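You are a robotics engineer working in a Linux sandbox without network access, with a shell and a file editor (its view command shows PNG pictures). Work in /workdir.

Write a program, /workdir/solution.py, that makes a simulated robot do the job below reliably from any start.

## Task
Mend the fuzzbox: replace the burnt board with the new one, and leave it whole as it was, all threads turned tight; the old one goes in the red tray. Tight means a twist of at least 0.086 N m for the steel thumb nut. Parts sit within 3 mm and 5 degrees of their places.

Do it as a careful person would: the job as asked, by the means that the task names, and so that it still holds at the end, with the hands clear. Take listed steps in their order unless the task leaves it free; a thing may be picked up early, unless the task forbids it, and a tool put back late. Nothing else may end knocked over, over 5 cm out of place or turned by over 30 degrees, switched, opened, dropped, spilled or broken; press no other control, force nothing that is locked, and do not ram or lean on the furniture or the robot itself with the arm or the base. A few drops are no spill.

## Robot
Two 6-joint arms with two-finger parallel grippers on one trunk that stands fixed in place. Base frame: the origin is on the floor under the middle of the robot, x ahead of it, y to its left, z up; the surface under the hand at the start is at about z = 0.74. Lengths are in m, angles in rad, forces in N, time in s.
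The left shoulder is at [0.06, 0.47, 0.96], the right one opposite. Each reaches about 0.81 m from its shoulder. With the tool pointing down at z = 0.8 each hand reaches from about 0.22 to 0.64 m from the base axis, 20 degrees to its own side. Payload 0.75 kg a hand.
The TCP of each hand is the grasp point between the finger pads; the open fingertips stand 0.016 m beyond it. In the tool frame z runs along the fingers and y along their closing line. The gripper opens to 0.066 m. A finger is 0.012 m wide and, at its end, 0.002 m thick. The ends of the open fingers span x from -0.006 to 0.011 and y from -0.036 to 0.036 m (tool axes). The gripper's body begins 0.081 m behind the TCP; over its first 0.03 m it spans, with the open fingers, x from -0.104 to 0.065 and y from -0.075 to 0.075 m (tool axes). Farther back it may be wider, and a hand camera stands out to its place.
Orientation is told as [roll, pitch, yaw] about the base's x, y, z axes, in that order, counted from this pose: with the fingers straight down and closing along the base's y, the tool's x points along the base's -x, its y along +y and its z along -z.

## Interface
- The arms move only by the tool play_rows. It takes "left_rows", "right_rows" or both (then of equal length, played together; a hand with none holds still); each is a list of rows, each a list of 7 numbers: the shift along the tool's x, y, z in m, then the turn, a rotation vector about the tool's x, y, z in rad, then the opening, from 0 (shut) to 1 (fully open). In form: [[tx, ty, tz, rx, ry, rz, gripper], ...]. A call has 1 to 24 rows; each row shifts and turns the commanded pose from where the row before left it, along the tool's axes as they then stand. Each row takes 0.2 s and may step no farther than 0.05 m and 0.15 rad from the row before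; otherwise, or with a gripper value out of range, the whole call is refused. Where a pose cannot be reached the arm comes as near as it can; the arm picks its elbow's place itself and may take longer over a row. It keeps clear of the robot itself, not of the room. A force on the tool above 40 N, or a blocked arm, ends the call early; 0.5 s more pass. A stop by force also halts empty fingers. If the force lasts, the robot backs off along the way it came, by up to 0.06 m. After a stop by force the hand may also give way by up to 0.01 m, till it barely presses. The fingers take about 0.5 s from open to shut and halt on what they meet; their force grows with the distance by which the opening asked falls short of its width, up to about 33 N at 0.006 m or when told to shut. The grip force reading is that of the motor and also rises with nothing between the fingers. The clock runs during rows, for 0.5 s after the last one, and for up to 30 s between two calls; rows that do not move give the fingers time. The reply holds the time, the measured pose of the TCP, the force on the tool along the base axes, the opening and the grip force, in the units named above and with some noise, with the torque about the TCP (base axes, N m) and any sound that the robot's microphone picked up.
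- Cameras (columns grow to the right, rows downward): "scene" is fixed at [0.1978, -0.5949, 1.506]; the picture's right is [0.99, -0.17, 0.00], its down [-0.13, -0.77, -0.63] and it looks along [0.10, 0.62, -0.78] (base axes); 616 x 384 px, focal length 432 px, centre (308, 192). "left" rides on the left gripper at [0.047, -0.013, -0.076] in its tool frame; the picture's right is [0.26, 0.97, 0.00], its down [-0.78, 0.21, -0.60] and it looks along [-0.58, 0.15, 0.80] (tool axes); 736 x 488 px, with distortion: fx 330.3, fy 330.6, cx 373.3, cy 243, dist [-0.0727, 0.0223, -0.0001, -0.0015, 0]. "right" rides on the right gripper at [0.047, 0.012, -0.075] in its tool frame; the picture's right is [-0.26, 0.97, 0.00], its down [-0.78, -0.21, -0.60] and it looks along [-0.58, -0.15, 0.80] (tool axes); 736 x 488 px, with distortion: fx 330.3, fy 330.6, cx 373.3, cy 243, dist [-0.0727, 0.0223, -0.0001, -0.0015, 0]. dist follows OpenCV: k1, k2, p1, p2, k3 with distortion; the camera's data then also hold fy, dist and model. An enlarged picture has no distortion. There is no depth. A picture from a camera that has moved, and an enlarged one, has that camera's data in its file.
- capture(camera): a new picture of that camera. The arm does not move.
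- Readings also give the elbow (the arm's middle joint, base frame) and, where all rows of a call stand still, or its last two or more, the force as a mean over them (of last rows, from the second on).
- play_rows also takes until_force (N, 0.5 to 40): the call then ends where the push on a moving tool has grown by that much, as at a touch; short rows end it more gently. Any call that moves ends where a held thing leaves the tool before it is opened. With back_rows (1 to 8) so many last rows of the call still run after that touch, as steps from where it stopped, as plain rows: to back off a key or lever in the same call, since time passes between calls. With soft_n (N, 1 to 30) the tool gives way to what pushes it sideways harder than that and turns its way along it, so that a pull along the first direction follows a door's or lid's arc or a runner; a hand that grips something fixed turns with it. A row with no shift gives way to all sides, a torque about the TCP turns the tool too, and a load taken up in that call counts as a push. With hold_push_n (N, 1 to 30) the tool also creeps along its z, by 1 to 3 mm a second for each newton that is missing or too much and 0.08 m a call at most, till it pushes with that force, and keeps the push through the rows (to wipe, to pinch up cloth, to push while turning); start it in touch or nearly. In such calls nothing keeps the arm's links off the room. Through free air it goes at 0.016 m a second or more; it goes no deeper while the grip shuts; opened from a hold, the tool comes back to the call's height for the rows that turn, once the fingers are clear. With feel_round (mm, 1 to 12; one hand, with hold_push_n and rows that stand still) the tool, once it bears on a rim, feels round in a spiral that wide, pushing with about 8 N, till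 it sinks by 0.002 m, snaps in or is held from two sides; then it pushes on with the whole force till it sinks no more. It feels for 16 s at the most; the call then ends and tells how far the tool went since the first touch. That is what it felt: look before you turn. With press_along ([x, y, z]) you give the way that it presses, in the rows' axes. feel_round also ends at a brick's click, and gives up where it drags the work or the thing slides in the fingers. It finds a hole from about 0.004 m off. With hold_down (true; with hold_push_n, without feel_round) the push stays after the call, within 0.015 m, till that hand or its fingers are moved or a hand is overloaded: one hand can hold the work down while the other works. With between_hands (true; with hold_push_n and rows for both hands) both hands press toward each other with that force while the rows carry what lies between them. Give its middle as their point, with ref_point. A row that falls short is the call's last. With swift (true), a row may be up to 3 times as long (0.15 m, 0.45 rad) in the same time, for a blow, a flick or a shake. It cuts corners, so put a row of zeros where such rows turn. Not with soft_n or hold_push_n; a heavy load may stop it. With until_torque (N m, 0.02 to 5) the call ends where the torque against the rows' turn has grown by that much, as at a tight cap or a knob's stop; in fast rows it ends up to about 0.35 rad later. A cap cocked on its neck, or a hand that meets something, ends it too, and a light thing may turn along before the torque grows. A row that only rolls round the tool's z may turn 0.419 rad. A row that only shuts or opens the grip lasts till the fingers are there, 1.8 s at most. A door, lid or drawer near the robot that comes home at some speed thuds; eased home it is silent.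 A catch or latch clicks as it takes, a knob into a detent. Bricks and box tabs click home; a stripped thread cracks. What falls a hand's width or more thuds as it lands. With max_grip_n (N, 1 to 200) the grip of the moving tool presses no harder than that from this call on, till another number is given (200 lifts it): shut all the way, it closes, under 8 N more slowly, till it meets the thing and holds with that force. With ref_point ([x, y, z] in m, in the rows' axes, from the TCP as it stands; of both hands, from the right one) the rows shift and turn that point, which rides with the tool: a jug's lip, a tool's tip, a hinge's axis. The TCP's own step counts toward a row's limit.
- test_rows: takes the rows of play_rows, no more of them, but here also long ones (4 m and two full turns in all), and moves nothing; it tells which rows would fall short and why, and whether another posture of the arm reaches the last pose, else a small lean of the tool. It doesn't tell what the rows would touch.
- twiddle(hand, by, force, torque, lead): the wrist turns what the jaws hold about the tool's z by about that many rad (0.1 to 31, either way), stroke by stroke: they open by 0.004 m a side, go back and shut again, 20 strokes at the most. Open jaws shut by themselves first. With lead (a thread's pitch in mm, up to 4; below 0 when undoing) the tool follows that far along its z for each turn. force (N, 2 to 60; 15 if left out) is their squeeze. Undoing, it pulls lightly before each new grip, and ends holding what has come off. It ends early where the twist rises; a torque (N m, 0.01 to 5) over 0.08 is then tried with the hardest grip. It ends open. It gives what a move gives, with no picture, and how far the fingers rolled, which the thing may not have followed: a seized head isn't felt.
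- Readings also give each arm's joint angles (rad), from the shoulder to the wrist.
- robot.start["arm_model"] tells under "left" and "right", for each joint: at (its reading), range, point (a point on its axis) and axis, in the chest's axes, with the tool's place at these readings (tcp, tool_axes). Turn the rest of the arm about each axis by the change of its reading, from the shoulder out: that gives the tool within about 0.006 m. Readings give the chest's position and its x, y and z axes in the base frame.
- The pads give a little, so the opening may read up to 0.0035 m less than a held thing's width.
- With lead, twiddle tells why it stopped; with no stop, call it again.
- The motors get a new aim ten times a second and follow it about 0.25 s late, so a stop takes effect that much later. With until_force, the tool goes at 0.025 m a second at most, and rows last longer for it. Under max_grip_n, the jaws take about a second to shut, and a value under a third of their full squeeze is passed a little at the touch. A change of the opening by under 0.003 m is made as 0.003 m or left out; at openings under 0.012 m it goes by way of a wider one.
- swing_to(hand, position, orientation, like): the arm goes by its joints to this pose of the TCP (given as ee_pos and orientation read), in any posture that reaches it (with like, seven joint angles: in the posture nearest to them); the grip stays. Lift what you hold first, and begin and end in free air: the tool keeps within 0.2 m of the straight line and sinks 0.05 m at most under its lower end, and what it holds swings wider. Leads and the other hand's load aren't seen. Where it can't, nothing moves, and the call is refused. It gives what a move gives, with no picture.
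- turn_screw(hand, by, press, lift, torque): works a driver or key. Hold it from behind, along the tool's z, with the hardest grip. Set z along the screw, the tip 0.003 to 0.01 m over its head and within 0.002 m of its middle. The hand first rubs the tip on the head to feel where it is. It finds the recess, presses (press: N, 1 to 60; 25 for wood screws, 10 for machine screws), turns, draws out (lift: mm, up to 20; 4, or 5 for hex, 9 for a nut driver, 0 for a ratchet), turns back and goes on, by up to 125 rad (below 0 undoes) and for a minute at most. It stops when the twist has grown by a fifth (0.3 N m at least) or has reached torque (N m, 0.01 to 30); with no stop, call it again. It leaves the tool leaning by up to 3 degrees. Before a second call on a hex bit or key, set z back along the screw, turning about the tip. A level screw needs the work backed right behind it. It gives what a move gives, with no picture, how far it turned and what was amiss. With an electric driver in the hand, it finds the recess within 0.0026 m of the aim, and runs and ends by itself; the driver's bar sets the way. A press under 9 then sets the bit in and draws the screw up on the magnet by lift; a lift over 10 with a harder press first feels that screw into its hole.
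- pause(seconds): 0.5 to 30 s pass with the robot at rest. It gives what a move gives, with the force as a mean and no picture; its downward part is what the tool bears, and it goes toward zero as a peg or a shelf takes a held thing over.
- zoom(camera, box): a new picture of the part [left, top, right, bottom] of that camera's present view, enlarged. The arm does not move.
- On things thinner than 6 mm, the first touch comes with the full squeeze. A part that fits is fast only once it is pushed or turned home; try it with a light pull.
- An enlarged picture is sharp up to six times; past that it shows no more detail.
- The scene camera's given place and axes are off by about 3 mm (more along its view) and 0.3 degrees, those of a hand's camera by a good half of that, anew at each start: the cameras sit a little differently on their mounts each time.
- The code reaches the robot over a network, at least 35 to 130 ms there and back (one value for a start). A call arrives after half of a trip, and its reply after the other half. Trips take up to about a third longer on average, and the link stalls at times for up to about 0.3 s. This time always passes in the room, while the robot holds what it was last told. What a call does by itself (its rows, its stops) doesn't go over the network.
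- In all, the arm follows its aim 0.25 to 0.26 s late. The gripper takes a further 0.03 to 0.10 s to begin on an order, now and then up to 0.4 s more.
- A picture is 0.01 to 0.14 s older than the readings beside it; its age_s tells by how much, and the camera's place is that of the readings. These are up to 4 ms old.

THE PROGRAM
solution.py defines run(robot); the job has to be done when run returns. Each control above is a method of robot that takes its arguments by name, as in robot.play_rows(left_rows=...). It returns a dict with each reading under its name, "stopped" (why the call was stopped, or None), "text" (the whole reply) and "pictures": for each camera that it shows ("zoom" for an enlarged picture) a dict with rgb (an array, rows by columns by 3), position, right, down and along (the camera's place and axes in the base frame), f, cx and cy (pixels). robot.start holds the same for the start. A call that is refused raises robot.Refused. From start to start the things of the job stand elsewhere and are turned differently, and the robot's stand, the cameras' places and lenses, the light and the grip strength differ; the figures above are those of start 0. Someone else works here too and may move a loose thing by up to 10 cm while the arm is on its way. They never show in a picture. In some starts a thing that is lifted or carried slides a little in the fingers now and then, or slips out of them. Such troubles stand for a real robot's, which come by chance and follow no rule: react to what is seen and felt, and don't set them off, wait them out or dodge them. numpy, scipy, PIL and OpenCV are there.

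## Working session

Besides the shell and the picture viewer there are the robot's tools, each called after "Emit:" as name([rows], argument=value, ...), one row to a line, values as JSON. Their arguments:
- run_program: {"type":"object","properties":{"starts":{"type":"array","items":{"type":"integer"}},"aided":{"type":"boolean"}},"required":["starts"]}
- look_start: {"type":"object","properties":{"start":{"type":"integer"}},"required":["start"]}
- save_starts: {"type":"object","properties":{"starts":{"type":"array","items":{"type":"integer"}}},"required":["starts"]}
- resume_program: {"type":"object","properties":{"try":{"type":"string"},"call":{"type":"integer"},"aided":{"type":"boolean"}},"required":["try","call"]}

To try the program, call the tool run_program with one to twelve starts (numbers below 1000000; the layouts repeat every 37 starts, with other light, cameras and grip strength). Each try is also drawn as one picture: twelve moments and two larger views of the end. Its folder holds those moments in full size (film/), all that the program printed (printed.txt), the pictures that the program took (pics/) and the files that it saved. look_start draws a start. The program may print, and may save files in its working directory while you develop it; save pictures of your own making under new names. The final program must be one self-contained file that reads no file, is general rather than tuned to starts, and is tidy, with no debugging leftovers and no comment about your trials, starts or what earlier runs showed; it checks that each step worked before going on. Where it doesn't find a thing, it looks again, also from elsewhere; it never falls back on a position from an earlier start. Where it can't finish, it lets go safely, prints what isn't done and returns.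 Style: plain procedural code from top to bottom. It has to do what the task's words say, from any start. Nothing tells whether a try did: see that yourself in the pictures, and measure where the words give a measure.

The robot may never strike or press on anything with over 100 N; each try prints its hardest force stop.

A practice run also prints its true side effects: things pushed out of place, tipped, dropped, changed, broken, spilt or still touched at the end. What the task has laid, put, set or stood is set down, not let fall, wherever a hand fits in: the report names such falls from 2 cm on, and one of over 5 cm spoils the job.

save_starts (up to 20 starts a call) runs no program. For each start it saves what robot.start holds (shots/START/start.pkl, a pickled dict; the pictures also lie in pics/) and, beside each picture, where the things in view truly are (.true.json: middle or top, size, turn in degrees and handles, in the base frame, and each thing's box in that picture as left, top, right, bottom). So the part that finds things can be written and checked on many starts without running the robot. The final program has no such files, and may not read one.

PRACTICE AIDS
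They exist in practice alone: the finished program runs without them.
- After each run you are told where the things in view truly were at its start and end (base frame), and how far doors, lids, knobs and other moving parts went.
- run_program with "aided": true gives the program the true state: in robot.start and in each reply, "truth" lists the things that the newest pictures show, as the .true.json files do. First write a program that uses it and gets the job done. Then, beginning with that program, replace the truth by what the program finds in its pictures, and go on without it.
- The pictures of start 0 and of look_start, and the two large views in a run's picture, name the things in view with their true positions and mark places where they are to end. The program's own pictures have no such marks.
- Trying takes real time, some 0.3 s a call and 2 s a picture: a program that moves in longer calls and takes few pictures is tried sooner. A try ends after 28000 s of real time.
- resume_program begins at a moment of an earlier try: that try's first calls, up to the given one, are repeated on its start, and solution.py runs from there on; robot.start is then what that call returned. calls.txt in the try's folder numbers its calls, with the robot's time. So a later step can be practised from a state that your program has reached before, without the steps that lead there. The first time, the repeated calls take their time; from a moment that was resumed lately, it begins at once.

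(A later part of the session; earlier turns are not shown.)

```bash
cd /workdir; ls; ls dev dev/parts; wc -l dev/parts/*; cat dev/go.sh dev/hdr.py dev/main.py dev/harness.py
```

```text
dev
pics
runs
shots
solution.py
start0
dev:
__pycache__
an1.py
an2.py
an3.py
an4.py
an5.py
ba.py
base0.py
dbg.py
eng.py
fing.py
go.sh
harness.py
hdr.py
kin.py
lay.py
main.py
mont.py
parts
sh1.py
tru.py
vis0.py
x1.py

dev/parts:
10_head.py
20_shapes.py
30_arm.py
40_vis.py
50_find.py
60_hand.py
70_job.py
   97 dev/parts/10_head.py
   94 dev/parts/20_shapes.py
  202 dev/parts/30_arm.py
  139 dev/parts/40_vis.py
  181 dev/parts/50_find.py
  165 dev/parts/60_hand.py
  186 dev/parts/70_job.py
 1064 total
#!/bin/bash
# go.sh [checkpoint] [end]
cd /workdir; cat dev/hdr.py > solution.py; echo "CK=${1:+'$1'}${1:-None}" | sed "s/'\(.*\)'.*/'\1'/" >> solution.py; echo "END=${2:-99}" >> solution.py; cat dev/main.py >> solution.py
import sys; sys.path.insert(0,'/workdir/dev')
import harness,pickle,numpy as np
M=harness.load()
def begin(robot,ck=None):
    n,state=pickle.load(open('/workdir/runs/'+ck,'rb')) if ck else (0,None)
    robot=harness.Proxy(robot,M,n);globals().update({k:v for k,v in M.__dict__.items() if k!='run' and k[:2]!='__'})
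    if ck:
        for a in state[0] if isinstance(state,tuple) else state.arms: a.robot=robot
    return robot,state
def run(robot):
    import traceback
    robot,job=begin(robot,CK)
    try:
        if not CK:
            job=new_job(robot);prepare(job);job.k=0;robot.save('00',job)
        for k,(f,p) in enumerate(steps_of(job)):
            if k<job.k or k>=END: continue
            note('=====',k,f.__name__,p.name);f(job,p);job.k=k+1;robot.save('%02d'%job.k,job)
        if END>11:
            find(job,job.arms[0],job.box)
            for a in job.arms: rest(a)
    except Exception: note(traceback.format_exc())
"""dev harness: builds the program from parts, logs calls and fits, checkpoints stages"""
import glob,pickle,types,os,sys,time,re,numpy as np,cv2
np.set_printoptions(suppress=True,linewidth=250,precision=4)
def load():
    M=types.ModuleType('M')
    M.note=lambda *a,**k:None
    for f in sorted(glob.glob('/workdir/dev/parts/*.py')): exec(compile(open(f).read(),f,'exec'),M.__dict__)
    return M
STD=re.compile(r'^(clock|chest|stops so far|(left|right)(_ee_pos|_mean|_orientation|_contact_force|_wrist_torque|_gripper_|_joint|_elbow| joints allow))')
class Proxy:
    def __init__(s,robot,M,n=0):
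        s.r=robot;s.start=robot.start;s.Refused=robot.Refused;s.n=n;s.f=open('log.txt','w');s.M=M;s.truth=robot.start.get('truth');s.t0=time.time()
        M.note=s.note;os.makedirs('views',exist_ok=True);s.fits=[]
        look=M.look
        def look2(arm,*a,**k):
            v=look(arm,*a,**k);v['n']=s.n
            d={k:x for k,x in v.items() if k not in('rgb','free')};d.update(img=cv2.imencode('.png',s.rgb)[1],free=cv2.imencode('.png',v['free'])[1],tool=arm.pose,width=arm.width,hand=arm.name,pic=s.pic,who=[sys._getframe(i).f_code.co_name for i in(1,2,3)])
            pickle.dump(d,open('views/%03d.pkl'%s.n,'wb'));return v
        M.look=look2;fit=M.fit
        def fit2(view,shape,guess,*a,**k):
            o=fit(view,shape,guess,*a,**k);who=sys._getframe(1).f_code.co_name
            if who!='locate': pickle.dump((view.get('n'),who,getattr(sys._getframe(1).f_locals.get('part'),'name',''),shape,guess,o[0],o[1]),open('locs.pkl','ab'))
            if who!='locate': s.note('  fit',view.get('n'),who,'sup %.2f'%o[1],'d',(M.difference(o[0],guess)*[1e3,1e3,1e3,57.3,57.3,57.3]).round(1))
            return o
        M.fit=fit2;loc=M.locate
        def loc2(view,shape,gs,*a,**k):
            o=loc(view,shape,gs,*a,**k);fr=sys._getframe(1);t=fr.f_locals.get('thing') or fr.f_locals.get('box') or fr.f_locals.get('part')
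            if o[0] is None: s.note('  locate none');return o
            pickle.dump((view.get('n'),fr.f_code.co_name,t.name,shape,t.pose,o[0],o[1]),open('locs.pkl','ab'))
            s.note('  see',view.get('n'),fr.f_code.co_name,t.name[4:],'sup %.2f'%o[1],'at',(o[0][:3,3]*1e3).round(1),'d',(M.difference(o[0],t.pose)*[1e3,1e3,1e3,57.3,57.3,57.3]).round(1));return o
        M.locate=loc2
    def note(s,*a,picture=None):
        print(*a,file=s.f,flush=True)
        if picture:
            b,al,p=picture;im=np.dstack([b*160,b*160,b*160+al*80]).astype(np.uint8).copy()
            if p.spot is not None:
                P=s.M.carry(p.spot,s.M.prism(s.M.oblong(*p.size),0));cv2.polylines(im,[cv2.convexHull(np.c_[(P[:,1]+.72)/.004,(P[:,0]-.1)/.004].astype(np.int32))],True,(0,255,0),1)
            cv2.imwrite('map_%03d.png'%s.n,im[::-1,::-1])
    def __reduce__(s): return (int,())
    def __getattr__(s,name):
        def call(**k):
            try: r=getattr(s.r,name)(**k)
            except s.Refused as e: s.n+=1;s.note(s.n,name,'REFUSED',e);raise
            s.n+=1
            if r.get('truth'): s.truth=r['truth']
            if r.get('pictures'): s.pic=dict(list(r['pictures'].values())[0]);s.rgb=np.asarray(s.pic.pop('rgb'),np.uint8)
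            h=k.get('hand') or ('left' if 'left_rows' in k else 'right')
            if 'clock' in r:
                fr=sys._getframe(1)
                while fr.f_code.co_name in('play','move','travel','descend','bear','grip','roll'): fr=fr.f_back
                s.note(s.n,'%.0fs'%r['clock'],fr.f_code.co_name,h[0],*([name] if name!='play_rows' else []),*['%s=%s'%(a,b) for a,b in k.items() if 'rows' not in a and a!='hand'],(np.array(r[h+'_ee_pos'])*1e3).round(1),'F',np.round(r[h+'_contact_force']).astype(int),'Tz',r[h+'_wrist_torque'][2],'w %.1f/%.0f'%(r[h+'_gripper_width']*1e3,r[h+'_gripper_force']),*[l for l in r['text'].split('\n') if not STD.match(l)],*(['STOP'] if r['stopped'] else []))
            elif name=='test_rows': s.note(s.n,name,r['text'])
            return r
        return call
    def save(s,tag,state): pickle.dump((s.n,state),open('ck_%s.pkl'%tag,'wb'));s.note('CHECKPOINT',tag,s.n)
    def tell(s,*keys):
        for t in s.truth or []:
            if any(k in t['name'] for k in keys) and 'centre' in t: s.note('   truth',t['name'],t['centre'],t.get('size'),t.get('yaw'),t.get('tilt'))
def getview(M,run,n):
    d=pickle.load(open(f'/workdir/runs/{run}/views/{n:03d}.pkl','rb'))
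    v=M.make_view(dict(d['pic'],rgb=cv2.imdecode(d['img'],1)),d['pose']);v.update(d);v['free']=cv2.imdecode(d['free'],0);return v
def getfits(run):
    f=open('/workdir/runs/'+run+'/locs.pkl','rb');L=[]
    while True:
        try:L.append(pickle.load(f))
        except EOFError:return L
```

```bash
cd /workdir; cat dev/parts/10_head.py dev/parts/20_shapes.py dev/parts/30_arm.py
```

```text
"""Mend the fuzzbox: take it apart, swap the board and put it together again.

Poses are 4 x 4 matrices in the base frame. A thing's shape is a list of convex
solids, whose outlines are fitted to the edges in the hand cameras' pictures.
"""
from types import SimpleNamespace

import cv2
import numpy as np
from numpy.linalg import inv, norm
from scipy.optimize import least_squares
from scipy.spatial.transform import Rotation

X, Y, Z = np.eye(3)
DOWN = np.diag([-1.0, 1.0, -1.0])  # tool axes with the fingers straight down
JOINTS = [0, 1, 3, 4, 5, 6]
STICTION = np.array([0.0045, 0.013, 0.007, 0.002, 0.003, 0.005])  # rad that a joint trails its command
STIFFNESS = np.array([80.0, 245.0, 215.0, 58.0, 92.0, 40.0])  # N m for each rad that it is held back
REACH = 0.565  # shoulder to wrist, with the elbow still well bent
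WRIST = 0.2  # wrist to TCP
TIP = 0.016  # TCP to fingertips
PINCH = np.array([0.002, 0, 0.010])  # where the pads take hold, in tool axes
MAX_LEAN = 0.6
SPAN = 0.066  # full opening
TABLE = 0.74
DECK = TABLE + 0.043  # top face of the cover on the closed box
THREAD = 0.0046  # how far a nut rises before it is free
STROKE = 5.5  # turn of the wrist for each grip on a nut
TRAVEL = 0.865  # height of the TCP between places


# ---------------------------------------------------------------- geometry

def turn(vector):
    return cv2.Rodrigues(np.asarray(vector, float))[0]


def turn_vector(matrix):
    return Rotation.from_matrix(matrix[:3, :3]).as_rotvec()


def frame(place=(0, 0, 0), axes=None):
    pose = np.eye(4)
    pose[:3, 3] = place
    if axes is not None:
        pose[:3, :3] = axes
    return pose


def level(place, yaw=0.0):
    return frame(place, turn(yaw * Z))


def yaw_of(pose):
    return np.arctan2(pose[1, 0], pose[0, 0])


def wrap(angle):
    return (angle + np.pi) % (2 * np.pi) - np.pi


def carry(pose, points):
    return np.asarray(points, float) @ pose[:3, :3].T + pose[:3, 3]


def difference(pose, other):
    """Shift and turn vector that lead from other to pose."""
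    return np.r_[pose[:3, 3] - other[:3, 3], turn_vector(pose @ inv(other))]


def nudge(pose, change):
    return frame(pose[:3, 3] + change[:3], turn(change[3:]) @ pose[:3, :3])


def raised(pose, height):
    return frame(height * Z) @ pose


def prism(plan, *heights):
    return np.array([[x, y, z] for z in heights for x, y in plan])


def circle(radius, x=0.0, y=0.0):
    return [(x + radius * np.cos(a), y + radius * np.sin(a)) for a in np.arange(32) * np.pi / 16]


def oblong(length, width, radius=0.0, x=0.0, y=0.0):
    arc = np.linspace(0, np.pi / 2, 4 if radius else 1)
    return [(x + i * (length / 2 - radius * (1 - np.cos(a))), y + j * (width / 2 - radius * (1 - np.sin(a))))
            for i in (-1, 1) for j in (-1, 1) for a in arc]


def require(condition, trouble):
    if not condition:
        raise RuntimeError(trouble)


# ---------------------------------------------------------------- shapes
# A shape lists its solids from front to back, each as (points, cue, traits...). The cue tells how the
# logarithms of red, green and blue step up across the outline, going in; a solid without one only hides
# what follows. Of a "top" solid only the upper edge counts, and what follows a "hollow" one lies inside it.

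CUES = {"pink": (1, -2, 1), "green": (-1, 2, -1), "warm": (1.5, 0, -1.5), "red": (1.5, -1.5, 0),
        "pale": (-2, 1, 1.5), "dark": (-0.4, -0.4, -0.4), "any": (0, 0, 0)}

# The box's frame lies in the middle of the cover's top face, y toward the knobs.
STUDS = [(-0.057, -0.014), (0.057, -0.014)]
SHAFTS = [(-0.024, 0.038), (0.024, 0.038)]
SWITCH = (0.0, -0.030)

BUTTON = [(prism(circle(0.0063, *SWITCH), 0.023), "green"), (prism(circle(0.009, *SWITCH), 0, 0.023), None)]
CLOSED = BUTTON + [(np.vstack([prism(oblong(0.145, 0.12), 0), prism(oblong(0.143, 0.118), -0.04)]), "pink", "top")]
COVER = BUTTON + [(prism(oblong(0.145, 0.12), -0.003, 0), "pink")]
PINS = [(prism(circle(0.0035, *at), -0.035, 0.014), None) for at in STUDS + SHAFTS]
FLOOR = prism(oblong(0.1342, 0.1091, 0.003), -0.0352)
CASE = PINS + [(prism(circle(0.0085, *at), -0.035, -0.011), None) for at in SHAFTS] + [
    (prism(oblong(0.1452, 0.12, 0.006), -0.04, -0.0041), "pink", "top", "hollow"), (FLOOR, None, "hollow"),
    (prism(oblong(0.139, 0.1145, 0.003), -0.0025), "green", "hollow"), (FLOOR, "green")]
NUT = [(prism(circle(0.0106), 0.0125), "pale", "hollow"), (prism(circle(0.0028), 0.013), "dark")]
KNOB = [(prism(circle(0.0088), 0.016), "pale"), (prism(circle(0.0097), 0.0006, 0.0147), "any")]
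FITTED_NUT = [(prism(circle(0.0106), 0.0125), "green"), (prism(circle(0.011), 0, 0.013), None)]
FITTED_KNOB = [(prism(circle(0.0097), 0.0006, 0.0147), "green")]
TRAY = [(prism(oblong(0.14, 0.11, 0.0075), 0.003, 0.0225), "warm", "top")]

HANDLE = prism(oblong(0.0196, 0.0156), 0.0096, 0.0242)
PLATE = prism(oblong(0.0759, 0.0459), 0.008, 0.0096)
CAPACITORS = [(prism(circle(0.004, 0.028, y), 0.0096, 0.018), None) for y in (-0.012, 0.012)]
RESISTORS = [(prism(oblong(0.009, 0.003, 0.001, -0.028, y), 0.0116), "red") for y in (-0.015, -0.005, 0.005, 0.015)]
NEW_BOARD = [(HANDLE, "warm")] + CAPACITORS + RESISTORS + [(PLATE, "green")]
BURNT_BOARD = [(HANDLE, None)] + CAPACITORS + [(PLATE, "dark")]

# One finger with a margin, as two solids; y counts from its pad.
FINGER = [np.array([(0.009, -0.001, 0.019), (-0.0035, -0.001, 0.019), (0.009, 0.003, 0.019), (-0.014, -0.001, -0.06),
                    (0.025, -0.001, -0.06), (0.025, 0.036, -0.06), (-0.014, 0.036, -0.06)]),
          np.array([(0.021, 0.014, -0.028), (0.021, 0.03, -0.028), (0.028, 0.05, -0.045), (-0.02, 0.03, -0.03),
                    (-0.02, 0.05, -0.06), (0.028, 0.0, -0.06), (0.028, 0.05, -0.06)])]




def shifted(shape, pose):
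    return [(carry(pose, solid), *rest) for solid, *rest in shape]


# ---------------------------------------------------------------- things

def new_thing(name, shape, size, level_z=TABLE, **facts):
    """size is the thing's length and width, level_z the height of its frame when it stands on the table."""
    return SimpleNamespace(name=name, shape=shape, size=size, level_z=level_z, round=size[0] == size[1],
                           pose=None, spot=None, fitted=False, **facts)


def new_part(name, shape, size, seat, pinch, width, depth, fitted_shape=(), level_z=TABLE):
    """seat is the part's place in the box's frame and depth how far above it the part begins to go in.
    It is gripped at pinch, in its own frame, and the opening then reads width."""
    part = new_thing(name, shape, size, level_z, seat=frame(seat), pinch=np.array(pinch), width=width, depth=depth,
                     fitted_shape=shifted(fitted_shape, frame(seat)), in_hand=None)
    part.fitted = True
    return part


def new_job(robot):
    job = SimpleNamespace(
        arms=[new_arm(robot, "left"), new_arm(robot, "right")],
        box=new_thing("the fuzzbox", None, (0.151, 0.12), DECK),
        tray=new_thing("the red tray", TRAY, (0.14, 0.11)),
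        knobs=[new_part(f"the {side} knob", KNOB, (0.02, 0.02), (*at, 0.002), (0, 0, 0.009), 0.018, 0.012, FITTED_KNOB)
               for side, at in zip(("left", "right"), SHAFTS)],
        nuts=[new_part(f"the {side} nut", NUT, (0.022, 0.022), (*at, 0), (0, 0, 0.0095), 0.02, 0.014, FITTED_NUT)
              for side, at in zip(("left", "right"), STUDS)],
        cover=new_part("the cover", COVER, (0.145, 0.12), (0, 0, 0), (*SWITCH, 0.012), 0.012, 0.017,
                       level_z=TABLE + 0.003),
        burnt=new_part("the burnt board", BURNT_BOARD, (0.076, 0.046), (0, -0.02, -0.036), (0, 0, 0.019), 0.015, 0.008),
        spare=new_part("the new board", NEW_BOARD, (0.076, 0.046), (0, -0.02, -0.036), (0, 0, 0.019), 0.015, 0.008),
        drawn=np.zeros(3))
    job.things = [job.box, job.tray, *job.knobs, *job.nuts, job.cover, job.burnt, job.spare]
    job.arms[0].other, job.arms[1].other = job.arms[::-1]
    set_fitted(job, job.spare, False)
    return job


def set_fitted(job, part, fitted):
    part.fitted = fitted
    on_top = [solid for small in job.nuts + job.knobs if small.fitted for solid in small.fitted_shape]
    job.box.shape = on_top + CLOSED if job.cover.fitted else CASE


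def pose_of(job, thing):
    return job.box.pose @ thing.seat if thing.fitted else thing.pose


# ---------------------------------------------------------------- arms

def new_arm(robot, name):
    """Everything known of one arm. fix holds what calibration finds: offsets of
    the six joints, a shift of the base, and a shift and turn of the camera."""
    model, chest = robot.start["arm_model"][name], np.array(robot.start["chest position"])
    axes = np.array(model["axis"])[JOINTS]
    arm = SimpleNamespace(
        robot=robot, name=name, side=1 if name == "left" else -1, zero=np.array(model["at"])[JOINTS],
        points=np.array(model["point"])[JOINTS] + chest, axes=axes / norm(axes, axis=1)[:, None],
        tool=frame(model["tcp"] + chest, Rotation.from_matrix(np.transpose(model["tool_axes"])).as_matrix()),
        fix=np.zeros(15), lead=np.zeros(6), sag=np.array([0, -0.014, -0.008, 0, 0, 0]), opening=SPAN,
        held=None, pressing=False)
    arm.mount = inv(read_pose(arm, robot.start)) @ camera_pose(robot.start["pictures"][name])
    take_readings(arm, robot.start)
    arm.command = chain(arm, arm.angles + arm.sag)[0]
    return arm


def read_pose(arm, reply):
    axes = Rotation.from_euler("xyz", reply[arm.name + "_orientation"]).as_matrix() @ DOWN
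    return frame(reply[arm.name + "_ee_pos"], axes)


def camera_pose(picture):
    axes = np.transpose([picture[key] for key in ("right", "down", "along")])
    return frame(picture["position"], Rotation.from_matrix(axes).as_matrix())


def chain(arm, angles):
    """The tool's pose as the robot reckons it at these joint angles, and its Jacobian."""
    pose, points, axes = np.eye(4), [], []
    for point, axis, angle in zip(arm.points, arm.axes, angles - arm.zero):
        points.append(carry(pose, point))
        axes.append(pose[:3, :3] @ axis)
        spin = turn(axis * angle)
        pose = pose @ frame(point - spin @ point, spin)
    pose = pose @ arm.tool
    return pose, np.hstack([np.cross(axes, pose[:3, 3] - points), axes]).T


def true_pose(arm, angles, fix):
    return frame(fix[6:9]) @ chain(arm, angles + fix[:6])[0]


def true_camera(arm, angles, fix):
    return true_pose(arm, angles, fix) @ nudge(arm.mount, fix[9:])


def angles_at(arm, reading, rough):
    """Joint angles near the rough ones that agree with a pose as it was read."""
    pose, rates = chain(arm, rough)
    weight = np.array([20, 20, 20, 2, 2, 2])
    rates = rates * weight[:, None]
    return rough + np.linalg.solve(rates.T @ rates + np.eye(6), rates.T @ (difference(reading, pose) * weight))


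def angles_for(arm, goal, angles):
    """Joint angles that truly put the tool at goal, or as near as the elbow allows."""
    for _ in range(25):
        pose, rates = chain(arm, angles + arm.fix[:6])
        weight = np.array([1, 1, 1, 0.05, 0.05, 0.05])
        miss, rates = difference(goal, frame(arm.fix[6:9]) @ pose) * weight, rates * weight[:, None]
        step = np.linalg.lstsq(rates, miss, rcond=None)[0]
        if angles[2] + step[2] < 0.42:
            bend, column = 0.42 - angles[2], rates[:, 2].copy()
            rates[:, 2] = 0
            step = np.linalg.lstsq(rates, miss - bend * column, rcond=None)[0]
            step[2] = bend
        angles = angles + step * 0.3 / max(0.3, np.abs(step).max())
        if np.abs(step).max() < 1e-4:
            break
    return angles


def take_readings(arm, reply):
    arm.angles = angles_at(arm, read_pose(arm, reply), np.array(reply[arm.name + "_joint angles"])[JOINTS])
    arm.pose = true_pose(arm, arm.angles, arm.fix)
    arm.width = reply[arm.name + "_gripper_width"]
    arm.force = np.array(reply[arm.name + "_contact_force"])


def play(arm, commands, **options):
    """Send these commanded poses, with more between them where a row would be too long."""
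    rows = []
    for command in commands:
        start, way = arm.command, difference(command, arm.command)
        only_rolls = norm(way[:3]) + norm(np.cross(way[3:], start[:3, 2])) < 1e-7
        count = int(max(norm(way[:3]) / 0.048, norm(way[3:]) / (0.41 if only_rolls else 0.145))) + 1
        for share in np.arange(1, count + 1) / count:
            step = inv(arm.command) @ nudge(start, way * share)
            rows.append(np.r_[step[:3, 3], turn_vector(step), arm.opening / SPAN].round(7).tolist())
            arm.command = nudge(start, way * share)
    for first in range(0, len(rows), 24):
        reply = arm.robot.play_rows(**{arm.name + "_rows": rows[first:first + 24]}, **options)
        take_readings(arm, reply)
        if reply["stopped"] or "out of reach" in reply["text"]:
            arm.command = chain(arm, arm.angles if reply["stopped"] else arm.angles + arm.sag + arm.lead)[0]
            break
    return reply


def move(arm, *goals, stride=0.03, free=True, **options):
    """Go through the goals in straight lines. Each joint's command runs ahead by its
    friction; in free air, what is missed at the end corrects the following moves."""
    pose, angles, commands = arm.pose, arm.angles, []
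    for goal in goals:
        spin = (facing(arm, goal) - facing(arm, pose)) * np.r_[0, 0, 0, Z]
        way = difference(nudge(goal, -spin), pose)
        count = int(max(norm(way[:3]) / stride, norm((way + spin)[3:]) / 0.12)) + 1
        shares = list(np.arange(1, count + 1) / count)
        if goal is goals[-1] and norm(way[:3]) > 0.008 * count:
            shares[-1:] = [1 - 0.4 / count, 1 - 0.12 / count, 1]
        for share in shares:
            following = angles_for(arm, nudge(nudge(pose, way * share), spin * share), angles)
            arm.lead = np.clip(arm.lead + 2.5 * (following - angles), -STICTION, STICTION)
            angles = following
            commands.append(chain(arm, angles + arm.lead + arm.sag)[0])
        pose = goal
    reply = play(arm, commands, **options)
    if free and np.abs(angles - arm.angles).max() < 0.04:
        arm.sag = arm.sag + 0.5 * (angles - arm.angles)
    return reply


def glide(arm, goal):
    """Go to the goal joint by joint, which also leads through a straight wrist."""
    bearing = heading(arm, carry(goal, -WRIST * Z))
    roll = facing(arm, goal) - bearing
    seeds = [np.array([-arm.side * bearing, 0.3, 1.8, 0, bend, arm.side * roll]) for bend in (1.0, -0.8)]
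    angles = min((angles_for(arm, goal, seed) for seed in seeds), key=lambda found: abs(found[3]))
    count = int(norm(angles - arm.angles) / 0.1) + 2
    play(arm, [chain(arm, between + arm.sag)[0] for between in np.linspace(arm.angles, angles, count)[1:]])


def grip(arm, opening, **options):
    arm.opening = min(opening, SPAN)
    return play(arm, [arm.command], **options)


def roll(arm, angle, pace=0.4, **options):
    """Turn the wrist alone, clockwise as seen from above."""
    angles = np.linspace(0, angle, int(abs(angle) / pace) + 2)[1:]
    return play(arm, [arm.command @ frame(axes=turn(between * Z)) for between in angles], **options)


def bear(arm, angles, force, **options):
    """Push with this force on what holds the hand at these joint angles."""
    arm.lead = np.zeros(6)
    command = chain(arm, angles + arm.sag + chain(arm, angles)[1][:3].T @ force / STIFFNESS)[0]
    way = difference(command, arm.command)
    count = int(norm(way[:3]) / 0.006) + 1
    return play(arm, [nudge(arm.command, way * k / count) for k in range(1, count + 1)], **options)


def heading(arm, place):
    """The yaw that points from the shoulder to this place."""
    away = place[:2] - arm.points[1][:2]
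    return np.arctan2(away[1], away[0])


def facing(arm, pose):
    """The hand's yaw, counted so that the wrist's roll stays within its range."""
    bearing = heading(arm, carry(pose, -WRIST * Z))
    return bearing + wrap(np.arctan2(-pose[0, 1], pose[1, 1]) - bearing)


def stretch(arm, pose):
    return norm(carry(pose, -WRIST * Z) - arm.points[1] - arm.fix[6:9])


def hand_pose(place, yaw, lean=0.0):
    """Fingers down, the camera looking along yaw, the fingertips leant that way."""
    return frame(place, turn(yaw * Z) @ turn(-lean * Y) @ DOWN)


def travel(arm, goal):
    """Go to the goal over the top of everything on the table."""
    ends = [raised(pose, max(0.0, TRAVEL - pose[2, 3])) for pose in (arm.pose, goal)]
    if norm(difference(goal, arm.pose) * [1, 1, 0, 0.1, 0.1, 0.1]) < 0.015:
        ends = []
    move(arm, *ends, goal)


def descend(arm, goal):
    travel(arm, raised(goal, 0.03))
    for height in (0.016, 0.006, 0):
        move(arm, raised(goal, height), stride=0.004)


def rest(arm):
    """Take the hand out of the other one's way."""
    home = hand_pose([0.3, 0.38 * arm.side, 0.97], -0.4 * arm.side)
    if arm.pressing:
        bear(arm, arm.angles, 0 * Z)
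        move(arm, raised(arm.pose, 0.012), raised(arm.pose @ frame(-0.06 * Z), 0.05), stride=0.015, free=False)
        glide(arm, home)
        arm.pressing = False
    elif norm(difference(home, arm.pose)[:3]) > 0.04:
        travel(arm, home)
```

```bash
cd /workdir; cat dev/parts/40_vis.py dev/parts/50_find.py
```

```text
# ---------------------------------------------------------------- pictures

def make_view(picture, pose):
    lens = np.array([[picture["f"], 0, picture["cx"]], [0, picture.get("fy", picture["f"]), picture["cy"]], [0, 0, 1]])
    rgb = np.asarray(picture["rgb"], np.float32)
    if "dist" in picture:
        rgb = cv2.undistort(rgb, lens, np.asarray(picture["dist"], float))
    return {"rgb": cv2.GaussianBlur(rgb, (0, 0), 0.8), "lens": lens, "pose": pose,
            "free": np.ones(rgb.shape[:2], np.uint8)}


def blank_out(view, points):
    ring = cv2.convexHull(np.clip(project(view, points), -3e4, 3e4).round().astype(np.int32))
    cv2.fillConvexPoly(view["free"], ring, 0)


def look(arm):
    """A picture from the hand's camera, with the fingers marked as in the way."""
    picture = arm.robot.capture(camera=arm.name)["pictures"][arm.name]
    arm.angles = angles_at(arm, camera_pose(picture) @ inv(arm.mount), arm.angles)
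    arm.pose = true_pose(arm, arm.angles, arm.fix)
    view = make_view(picture, true_camera(arm, arm.angles, arm.fix))
    for solid in FINGER:
        for side in (1, -1):
            blank_out(view, carry(arm.pose, (solid + arm.width / 2 * Y) * [1, side, 1]))
    return view


def project(view, points):
    rays = carry(inv(view["pose"]), points) @ view["lens"].T
    return rays[..., :2] / np.maximum(rays[..., 2:], 0.005)


def sample(image, pixels):
    grid = np.clip(pixels, -9, 9999).astype(np.float32).reshape(len(pixels), -1, 2)
    return cv2.remap(image, grid, None, cv2.INTER_LINEAR).reshape(pixels.shape[:-1] + image.shape[2:])


def contrast(inner, outer, cues):
    step = np.log((inner + 12) / (outer + 12))
    plain = 2 * np.abs(step.mean(-1)) + 3 * norm(step - step.mean(-1, keepdims=True), axis=-1)
    return np.where(cues.any(-1), (step * cues).sum(-1), plain)


def outline(view, shape, pose):
    """Points of the shape that lie on its visible outlines, with outward normals in the picture and cues."""
    free, found = view["free"].copy(), []
    for solid, cue, *traits in shape:
        pixels = project(view, carry(pose, solid))
        ring = cv2.convexHull(pixels.astype(np.float32), returnPoints=False)[:, 0]
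        if cue:
            after = np.roll(ring, -1)
            sides = pixels[after] - pixels[ring]
            lengths = norm(sides, axis=1) + 1e-9
            spans = np.minimum(lengths, 500)
            ends = np.cumsum(spans)
            count = max(12, int(ends[-1] / 5), min(32, int(ends[-1] / 3)))
            marks = (np.arange(count) + 0.5) * ends[-1] / count
            side = np.searchsorted(ends, marks)
            share = ((ends[side] - marks) / spans[side])[:, None]
            spots = solid[ring[side]] * share + solid[after[side]] * (1 - share)
            outward = sides[side, ::-1] * [1, -1] / lengths[side, None]
            near = project(view, carry(pose, spots))[:, None] + outward[:, None] * [[-3], [0], [3]]
            seen = sample(free, near).all(1)
            if "top" in traits:
                seen &= spots[:, 2] > solid[:, 2].max() - 0.002
            found.append((spots[seen], outward[seen], np.tile(CUES[cue], (seen.sum(), 1))))
        corners = np.clip(pixels[ring], -3e4, 3e4).round().astype(np.int32)
        if "hollow" in traits:
            free &= cv2.polylines(cv2.fillConvexPoly(np.zeros_like(free), corners, 1), [corners], True, 1, 9)
        else:
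            cv2.fillConvexPoly(free, corners, 0)
    return [np.vstack(column) for column in zip(*found)]


def find_edges(view, pixels, normals, cues, reach):
    """How far along each normal the likeliest edge lies, and how much to trust it."""
    steps = np.arange(-reach - 2, reach + 2.1, 0.5)
    spots = pixels[:, None] + normals[:, None] * steps[:, None]
    along = normals[:, None, ::-1] * [1.5, -1.5]
    colours = sum(sample(view["rgb"], spots + k * along) for k in (-1, 0, 1)) / 3
    free = sample(view["free"], spots + along * 2) & sample(view["free"], spots - along * 2)
    strength = contrast(colours[:, :-8], colours[:, 8:], cues[:, None]) * free[:, :-8] * free[:, 8:]
    slope = norm(colours[:, 6:-2] - colours[:, 2:-6], axis=-1)
    peak = (slope[:, 1:-1] >= slope[:, :-2]) & (slope[:, 1:-1] > slope[:, 2:])
    offsets = steps[5:-5]
    merit = peak * np.tanh(strength[:, 1:-1] / 0.6) * np.exp(-0.7 * (offsets / reach) ** 2)
    best, rows = merit.argmax(1), np.arange(len(pixels))
    before, at, after = (slope[rows, best + k] for k in range(3))
    shift = offsets[best] + np.clip(0.25 * (after - before) / np.maximum(2 * at - before - after, 1e-6), -0.25, 0.25)
    return shift, np.clip((merit[rows, best] - 0.12) / 0.3, 0, 1)


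def fit(view, shape, guess, slack, reaches=(12, 8, 5, 3, 3)):
    """Move the shape onto the picture's edges, held near the guess by slack (its likely
    error in shift and turn). Gives the pose and the share of the outline that lies on edges."""
    pose, stiffness = guess, np.diag(1 / np.square(slack))
    for reach in reaches:
        points, normals, cues = outline(view, shape, pose)
        if len(points) < 10:
            return pose, 0.0
        pixels = project(view, carry(pose, points))
        shift, trust = find_edges(view, pixels, normals, cues, reach)
        edges = pixels + normals * shift[:, None]
        for scale in (0.5, 0.3, 0.2):
            placed = carry(pose, points)
            pixels = project(view, placed)
            miss = ((edges - pixels) * normals).sum(1)
            pull = np.stack([((project(view, placed + 1e-5 * axis) - pixels) * normals).sum(1) / 1e-5
                             for axis in (X, Y, Z)], 1)
            rates = np.hstack([pull, np.cross(placed - pose[:3, 3], pull)])
            weight = trust / (1 + (miss / (reach * scale)) ** 2) ** 2 / (reach / 3) ** 2
            pose = nudge(pose, np.linalg.solve(rates.T @ (rates * weight[:, None]) + stiffness,
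                                               rates.T @ (weight * miss) - stiffness @ difference(pose, guess)))
    return pose, np.sum(trust * (np.abs(miss) < 1.2)) / (len(miss) + 5)


def sweep(view, shape, guess, span, step, yaws, count):
    """The level shifts and turns of the guess whose outlines show the most contrast."""
    ticks = np.arange(-span, span + step / 2, step)
    shifts = np.stack(np.meshgrid(ticks, ticks, [0.0], indexing="ij"), -1).reshape(-1, 3)
    margin = max(2.0, 0.8 * step * view["lens"][0, 0] / norm(guess[:3, 3] - view["pose"][:3, 3]))
    whole = dict(view, free=np.ones((1500, 1500), np.uint8), lens=view["lens"].copy())
    whole["lens"][:2, 2] += 750 - project(view, guess[:3, 3])
    hits = []
    for yaw in yaws:
        pose = nudge(guess, np.r_[0, 0, 0, yaw * Z])
        points, normals, cues = outline(whole, shape, pose)
        keep = slice(None, None, 1 + len(points) // 100)
        pixels = project(view, carry(pose, points[keep])[:, None] + shifts)
        inner, outer = pixels - margin * normals[keep, None], pixels + margin * normals[keep, None]
        free = sample(view["free"], inner) & sample(view["free"], outer)
        gain = np.tanh(contrast(sample(view["rgb"], inner), sample(view["rgb"], outer), cues[keep, None]) / 0.5)
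        score = ((gain * free).sum(0) / (0.7 * free.sum(0) + 0.3 * len(free))).astype(np.float32)
        tops = np.flatnonzero(score == cv2.dilate(score.reshape(len(ticks), -1), np.ones((5, 5))).ravel())
        hits += [(score[k], frame(shifts[k]) @ pose) for k in tops[np.argsort(-score[tops])[:count]]]
    return [pose for _, pose in sorted(hits, key=lambda hit: -hit[0])[:count]]


# ---------------------------------------------------------------- finding things

def viewpoint(arm, place, distance, yaw, lean=0.0):
    """A pose that shows the place just beyond the fingertips, swung round it into reach."""
    pose = hand_pose(place, yaw, lean)
    sight = (TIP - 0.004) * Z - arm.mount[:3, 3]
    pose[:3, 3] -= pose[:3, :3] @ sight / norm(sight) * distance
    while stretch(arm, pose) > REACH + 0.015:
        axes = turn(heading(arm, pose[:3, 3]) * Z)
        pose = nudge(pose, np.r_[axes @ X * -0.002, axes @ Y * -0.02])
    return pose


def locate(view, shape, guesses, slack):
    return max((fit(view, shape, guess, slack) for guess in guesses), key=lambda found: found[1], default=(None, 0.0))


def glimpse(view, thing):
    """Whether the picture shows the thing about where it was; if so, its pose is renewed."""
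    yaws = [0.0] if thing.round else [-0.14, -0.07, 0, 0.07, 0.14]
    height_slack = 0.0007 if thing.round else 0.002
    pose, support = locate(view, thing.shape, sweep(view, thing.shape, thing.pose, 0.018, 0.002, yaws, 3),
                           [0.01, 0.01, height_slack, 0.004, 0.004, 0.001 if thing.round else 0.1])
    if support > 0.5:
        thing.pose = level(pose[:3, 3], yaw_of(pose))
    return support > 0.5


def scan(job, view, thing, span):
    """Whether the picture shows the thing anywhere within span of where it was; if so, its pose is renewed."""
    yaws = [0.0] if thing.round else np.arange(36) * np.pi / 18
    step = np.clip(thing.size[0] / 18, 0.0025, 0.006)
    others = [pose_of(job, other) for other in job.things if other is not thing and not (thing is job.box and other.fitted)]
    guesses = [guess for guess in sweep(view, thing.shape, thing.pose, span, step, yaws, 14)
               if all(other is None or norm((guess - other)[:2, 3]) > 0.01 + thing.size[1] / 4 for other in others)]
    slack = [0.01, 0.01, 0.002, 0.01, 0.01, 0.001] if thing.round else [0.015] * 3 + [0.08] * 3
    pose, support = locate(view, thing.shape, guesses, slack)
    if support > 0.5:
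        thing.pose = level([*pose[:2, 3], thing.pose[2, 3]], yaw_of(pose))
    return support > 0.5


def search(job, arm, thing, span=0.15):
    """Look for the thing from high up and from several sides; gives True each time that it seems to show."""
    place = thing.pose[:3, 3].copy()
    for swing, lean, shift in [(0, -0.3, (0, 0)), (0.9, -0.1, (0, 0)), (-0.7, -0.3, (0, 0)), (0.5, -0.3, (-0.08, -0.08)),
                               (0.5, -0.3, (-0.08, 0.08)), (0, 0, (0.05, 0))]:
        arm.opening = SPAN
        travel(arm, viewpoint(arm, place + [*shift, 0], 0.22, heading(arm, place) + swing * arm.side, lean))
        thing.pose = level(place + [*shift, 0], yaw_of(thing.pose))
        if scan(job, look(arm), thing, span):
            yield True
    thing.pose[:3, 3] = place


def inspect(arm, thing):
    """Whether a close look, from one side or another, shows the thing where it was."""
    for swing, lean in [(0, -0.25), (0.9, 0.05)]:
        place = thing.pose[:3, 3]
        arm.opening = SPAN
        distance = max(0.075, DECK + 0.055 - place[2])
        travel(arm, viewpoint(arm, place, distance, heading(arm, place) + swing * arm.side, lean))
        if glimpse(look(arm), thing):
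            return True
    return False


def find(job, arm, thing):
    rest(arm.other)
    require(inspect(arm, thing) or any(inspect(arm, thing) for _ in search(job, arm, thing)),
            thing.name + " was not found")


def bare_table(arm, cells):
    """Which cells of the table on the arm's side show plain wood."""
    bare = np.zeros(cells.shape[:2], np.uint8)
    for place, yaw in [((0.34, 0.44), 0.1), ((0.3, 0.12), -0.2), ((0.4, 0.3), -1.4)]:
        arm.opening = SPAN
        travel(arm, hand_pose([place[0], place[1] * arm.side, 1.0], yaw * arm.side, -0.35))
        view = look(arm)
        shades = np.log(cv2.GaussianBlur(view["rgb"], (0, 0), 1.5) + 12)
        smooth = cv2.morphologyEx(shades, cv2.MORPH_GRADIENT, np.ones((7, 7))).max(-1) < 0.16
        hues = -np.diff(shades, axis=-1)
        seen = sample(view["free"], project(view, cells))
        seen_hues = sample(hues, project(view, cells))[seen > 0]
        wood = np.median(seen_hues[seen_hues[:, 1] >= np.median(seen_hues[:, 1])], axis=0)
        wooden = (np.abs(hues - wood) < [0.2, 0.6 * wood[1]]).all(-1) | (view["rgb"].min(-1) > 205)
        bare |= seen & sample((smooth & wooden).astype(np.uint8), project(view, cells))
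    return bare


def choose_spot(job, arms, part):
    """Pick a free place on the table for the part, which the given arms all reach."""
    rest(arms[0].other)
    cells = np.stack(np.meshgrid(np.arange(0.1, 0.7, 0.004), np.arange(-0.72, 0.72, 0.004), TABLE, indexing="ij"), -1)
    cells = cells[:, :, 0]
    bare = bare_table(arms[0], cells)
    for other in job.things:
        for pose in (None if other.fitted else other.pose, other.spot):
            if other is not part and pose is not None:
                bare[(np.abs(carry(inv(pose), cells)[..., :2]) < np.array(other.size) / 2 + 0.006).all(-1)] = 0
    room = cv2.distanceTransform(np.pad(bare, 1), cv2.DIST_L2, 5)[1:-1, 1:-1] * 0.004

    # The table is sure to reach as far as the things that stand on it.
    box = job.box.pose[:3, 3]
    standing = np.array([thing.pose[:2, 3] for thing in (job.box, job.tray, job.spare)])
    beyond = 0.05 + part.size[1] / 2
    allowed = ((cells[..., :2] > standing.min(0) - [beyond, beyond + 0.08])
               & (cells[..., :2] < standing.max(0) + [0.1, beyond + 0.08])).all(-1)
    shared = len(arms) > 1
    for arm in arms:
        away = norm(cells[..., :2] - arm.points[1][:2], axis=-1)
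        allowed &= (away > 0.24) & (away < REACH + (0.06 if shared else -0.04))
    if not shared:
        allowed &= norm(cells - box, axis=-1) > 0.15 + part.size[1] / 2
    wish = [box[0] - 0.08, 0 if shared else box[1] + 0.2 * arms[0].side, TABLE]

    best = -np.inf
    plan = np.stack(np.meshgrid(*[np.linspace(-0.5, 0.5, 11) * max(side, 0.04) for side in part.size], 0), -1)
    for yaw in [-np.pi / 2] if shared or part.round else -np.pi / 2 + arms[0].side * np.array([0, 0.5, 1, 1.57, -0.5]):
        offsets = np.unique((carry(level(0 * Z, yaw), plan.reshape(-1, 3))[:, :2] / 0.004).round().astype(int), axis=0)
        margin = np.min([np.roll(room, -offset, (0, 1)) for offset in offsets], axis=0)
        merit = np.where(allowed & (margin > 0.009), np.minimum(margin, 0.035) - 0.08 * norm(cells - wish, axis=-1), -np.inf)
        if merit.max() > best + 0.001:
            best, part.spot = merit.max(), level([*cells.reshape(-1, 3)[merit.argmax(), :2], part.level_z], yaw)
    note('spot', part.name, best, None if part.spot is None else part.spot[:3, 3], picture=(bare, allowed, part))
    return best > -np.inf


# ---------------------------------------------------------------- calibration

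def solve_fix(arm, sightings, box, box_slack):
    """The arm's errors, and the box's place, that best explain how its camera saw the box."""
    spread = np.r_[0.012, 0.008, 0.008, 0.035, 0.035, 0.1, 0.008, 0.004, 0.003, [0.0013] * 3, [0.002] * 3,
                   box_slack * np.array([1, 1, 5])]

    def placed(values):
        return level(box[:3, 3] + [*values[15:17], 0], yaw_of(box) + values[17])

    def misses(scaled):
        values = scaled * spread
        rows = [difference(true_camera(arm, angles, values[:15]) @ seen, placed(values)) for angles, seen in sightings]
        rows = (np.array(rows) / [4e-4, 4e-4, 5e-4, 3e-3, 3e-3, 2e-3]).ravel()
        return np.r_[rows / (1 + (rows / 4) ** 2) ** 0.25, scaled]

    result = least_squares(misses, np.r_[arm.fix, 0, 0, 0] / spread, max_nfev=20)
    arm.fix = (result.x * spread)[:15]
    arm.pose = true_pose(arm, arm.angles, arm.fix)
    return placed(result.x * spread), np.abs(result.fun).max()


def calibrate(arm, box, box_slack):
    """Look at the box from several sides to learn where the hand truly is. Tells whether the looks agree."""
    sightings, miss = [], np.inf
    rest(arm.other)
    for swing, lean, distance in [(0, -0.2, 0.14), (-1.3, 0, 0.1), (-0.5, 0.35, 0.12), (0.1, -0.3, 0.08),
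                                  (1.9, -0.2, 0.085), (1.0, 0, 0.08), (0, 0, 0.075)]:
        place = box.pose[:3, 3]
        move(arm, viewpoint(arm, place, distance, heading(arm, place) + swing * arm.side, lean))
        view = look(arm)
        guesses = sweep(view, box.shape, box.pose, 0.036 if len(sightings) < 2 else 0.012, 0.003, (-0.1, 0, 0.1), 2)
        pose, support = locate(view, box.shape, guesses, [0.015] * 3 + [0.08] * 3)
        if support > 0.55:
            sightings.append((arm.angles, inv(view["pose"]) @ pose))
            box.pose, miss = solve_fix(arm, sightings, box.pose, box_slack)
    note('calib', arm.name, len(sightings), round(miss, 2), (arm.fix * 1e3).round(1), box.pose[:3, 3].round(4))
    return len(sightings) >= 6 and support > 0.55 and miss < 6


def get_bearings(job):
    """Find the box and calibrate both arms on it: the second arm on the place that the first one found."""
    job.box.pose = level([0.39, 0.03, DECK])
    for arm in job.arms * 2:
        rest(arm.other)
        if any(search(job, arm, job.box, 0.2)):
            first = min(job.arms, key=lambda either: stretch(either, job.box.pose))
            if calibrate(first, job.box, 0.03) and calibrate(first.other, job.box, 0.0003):
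                return
    raise RuntimeError("the fuzzbox was not seen clearly")
```

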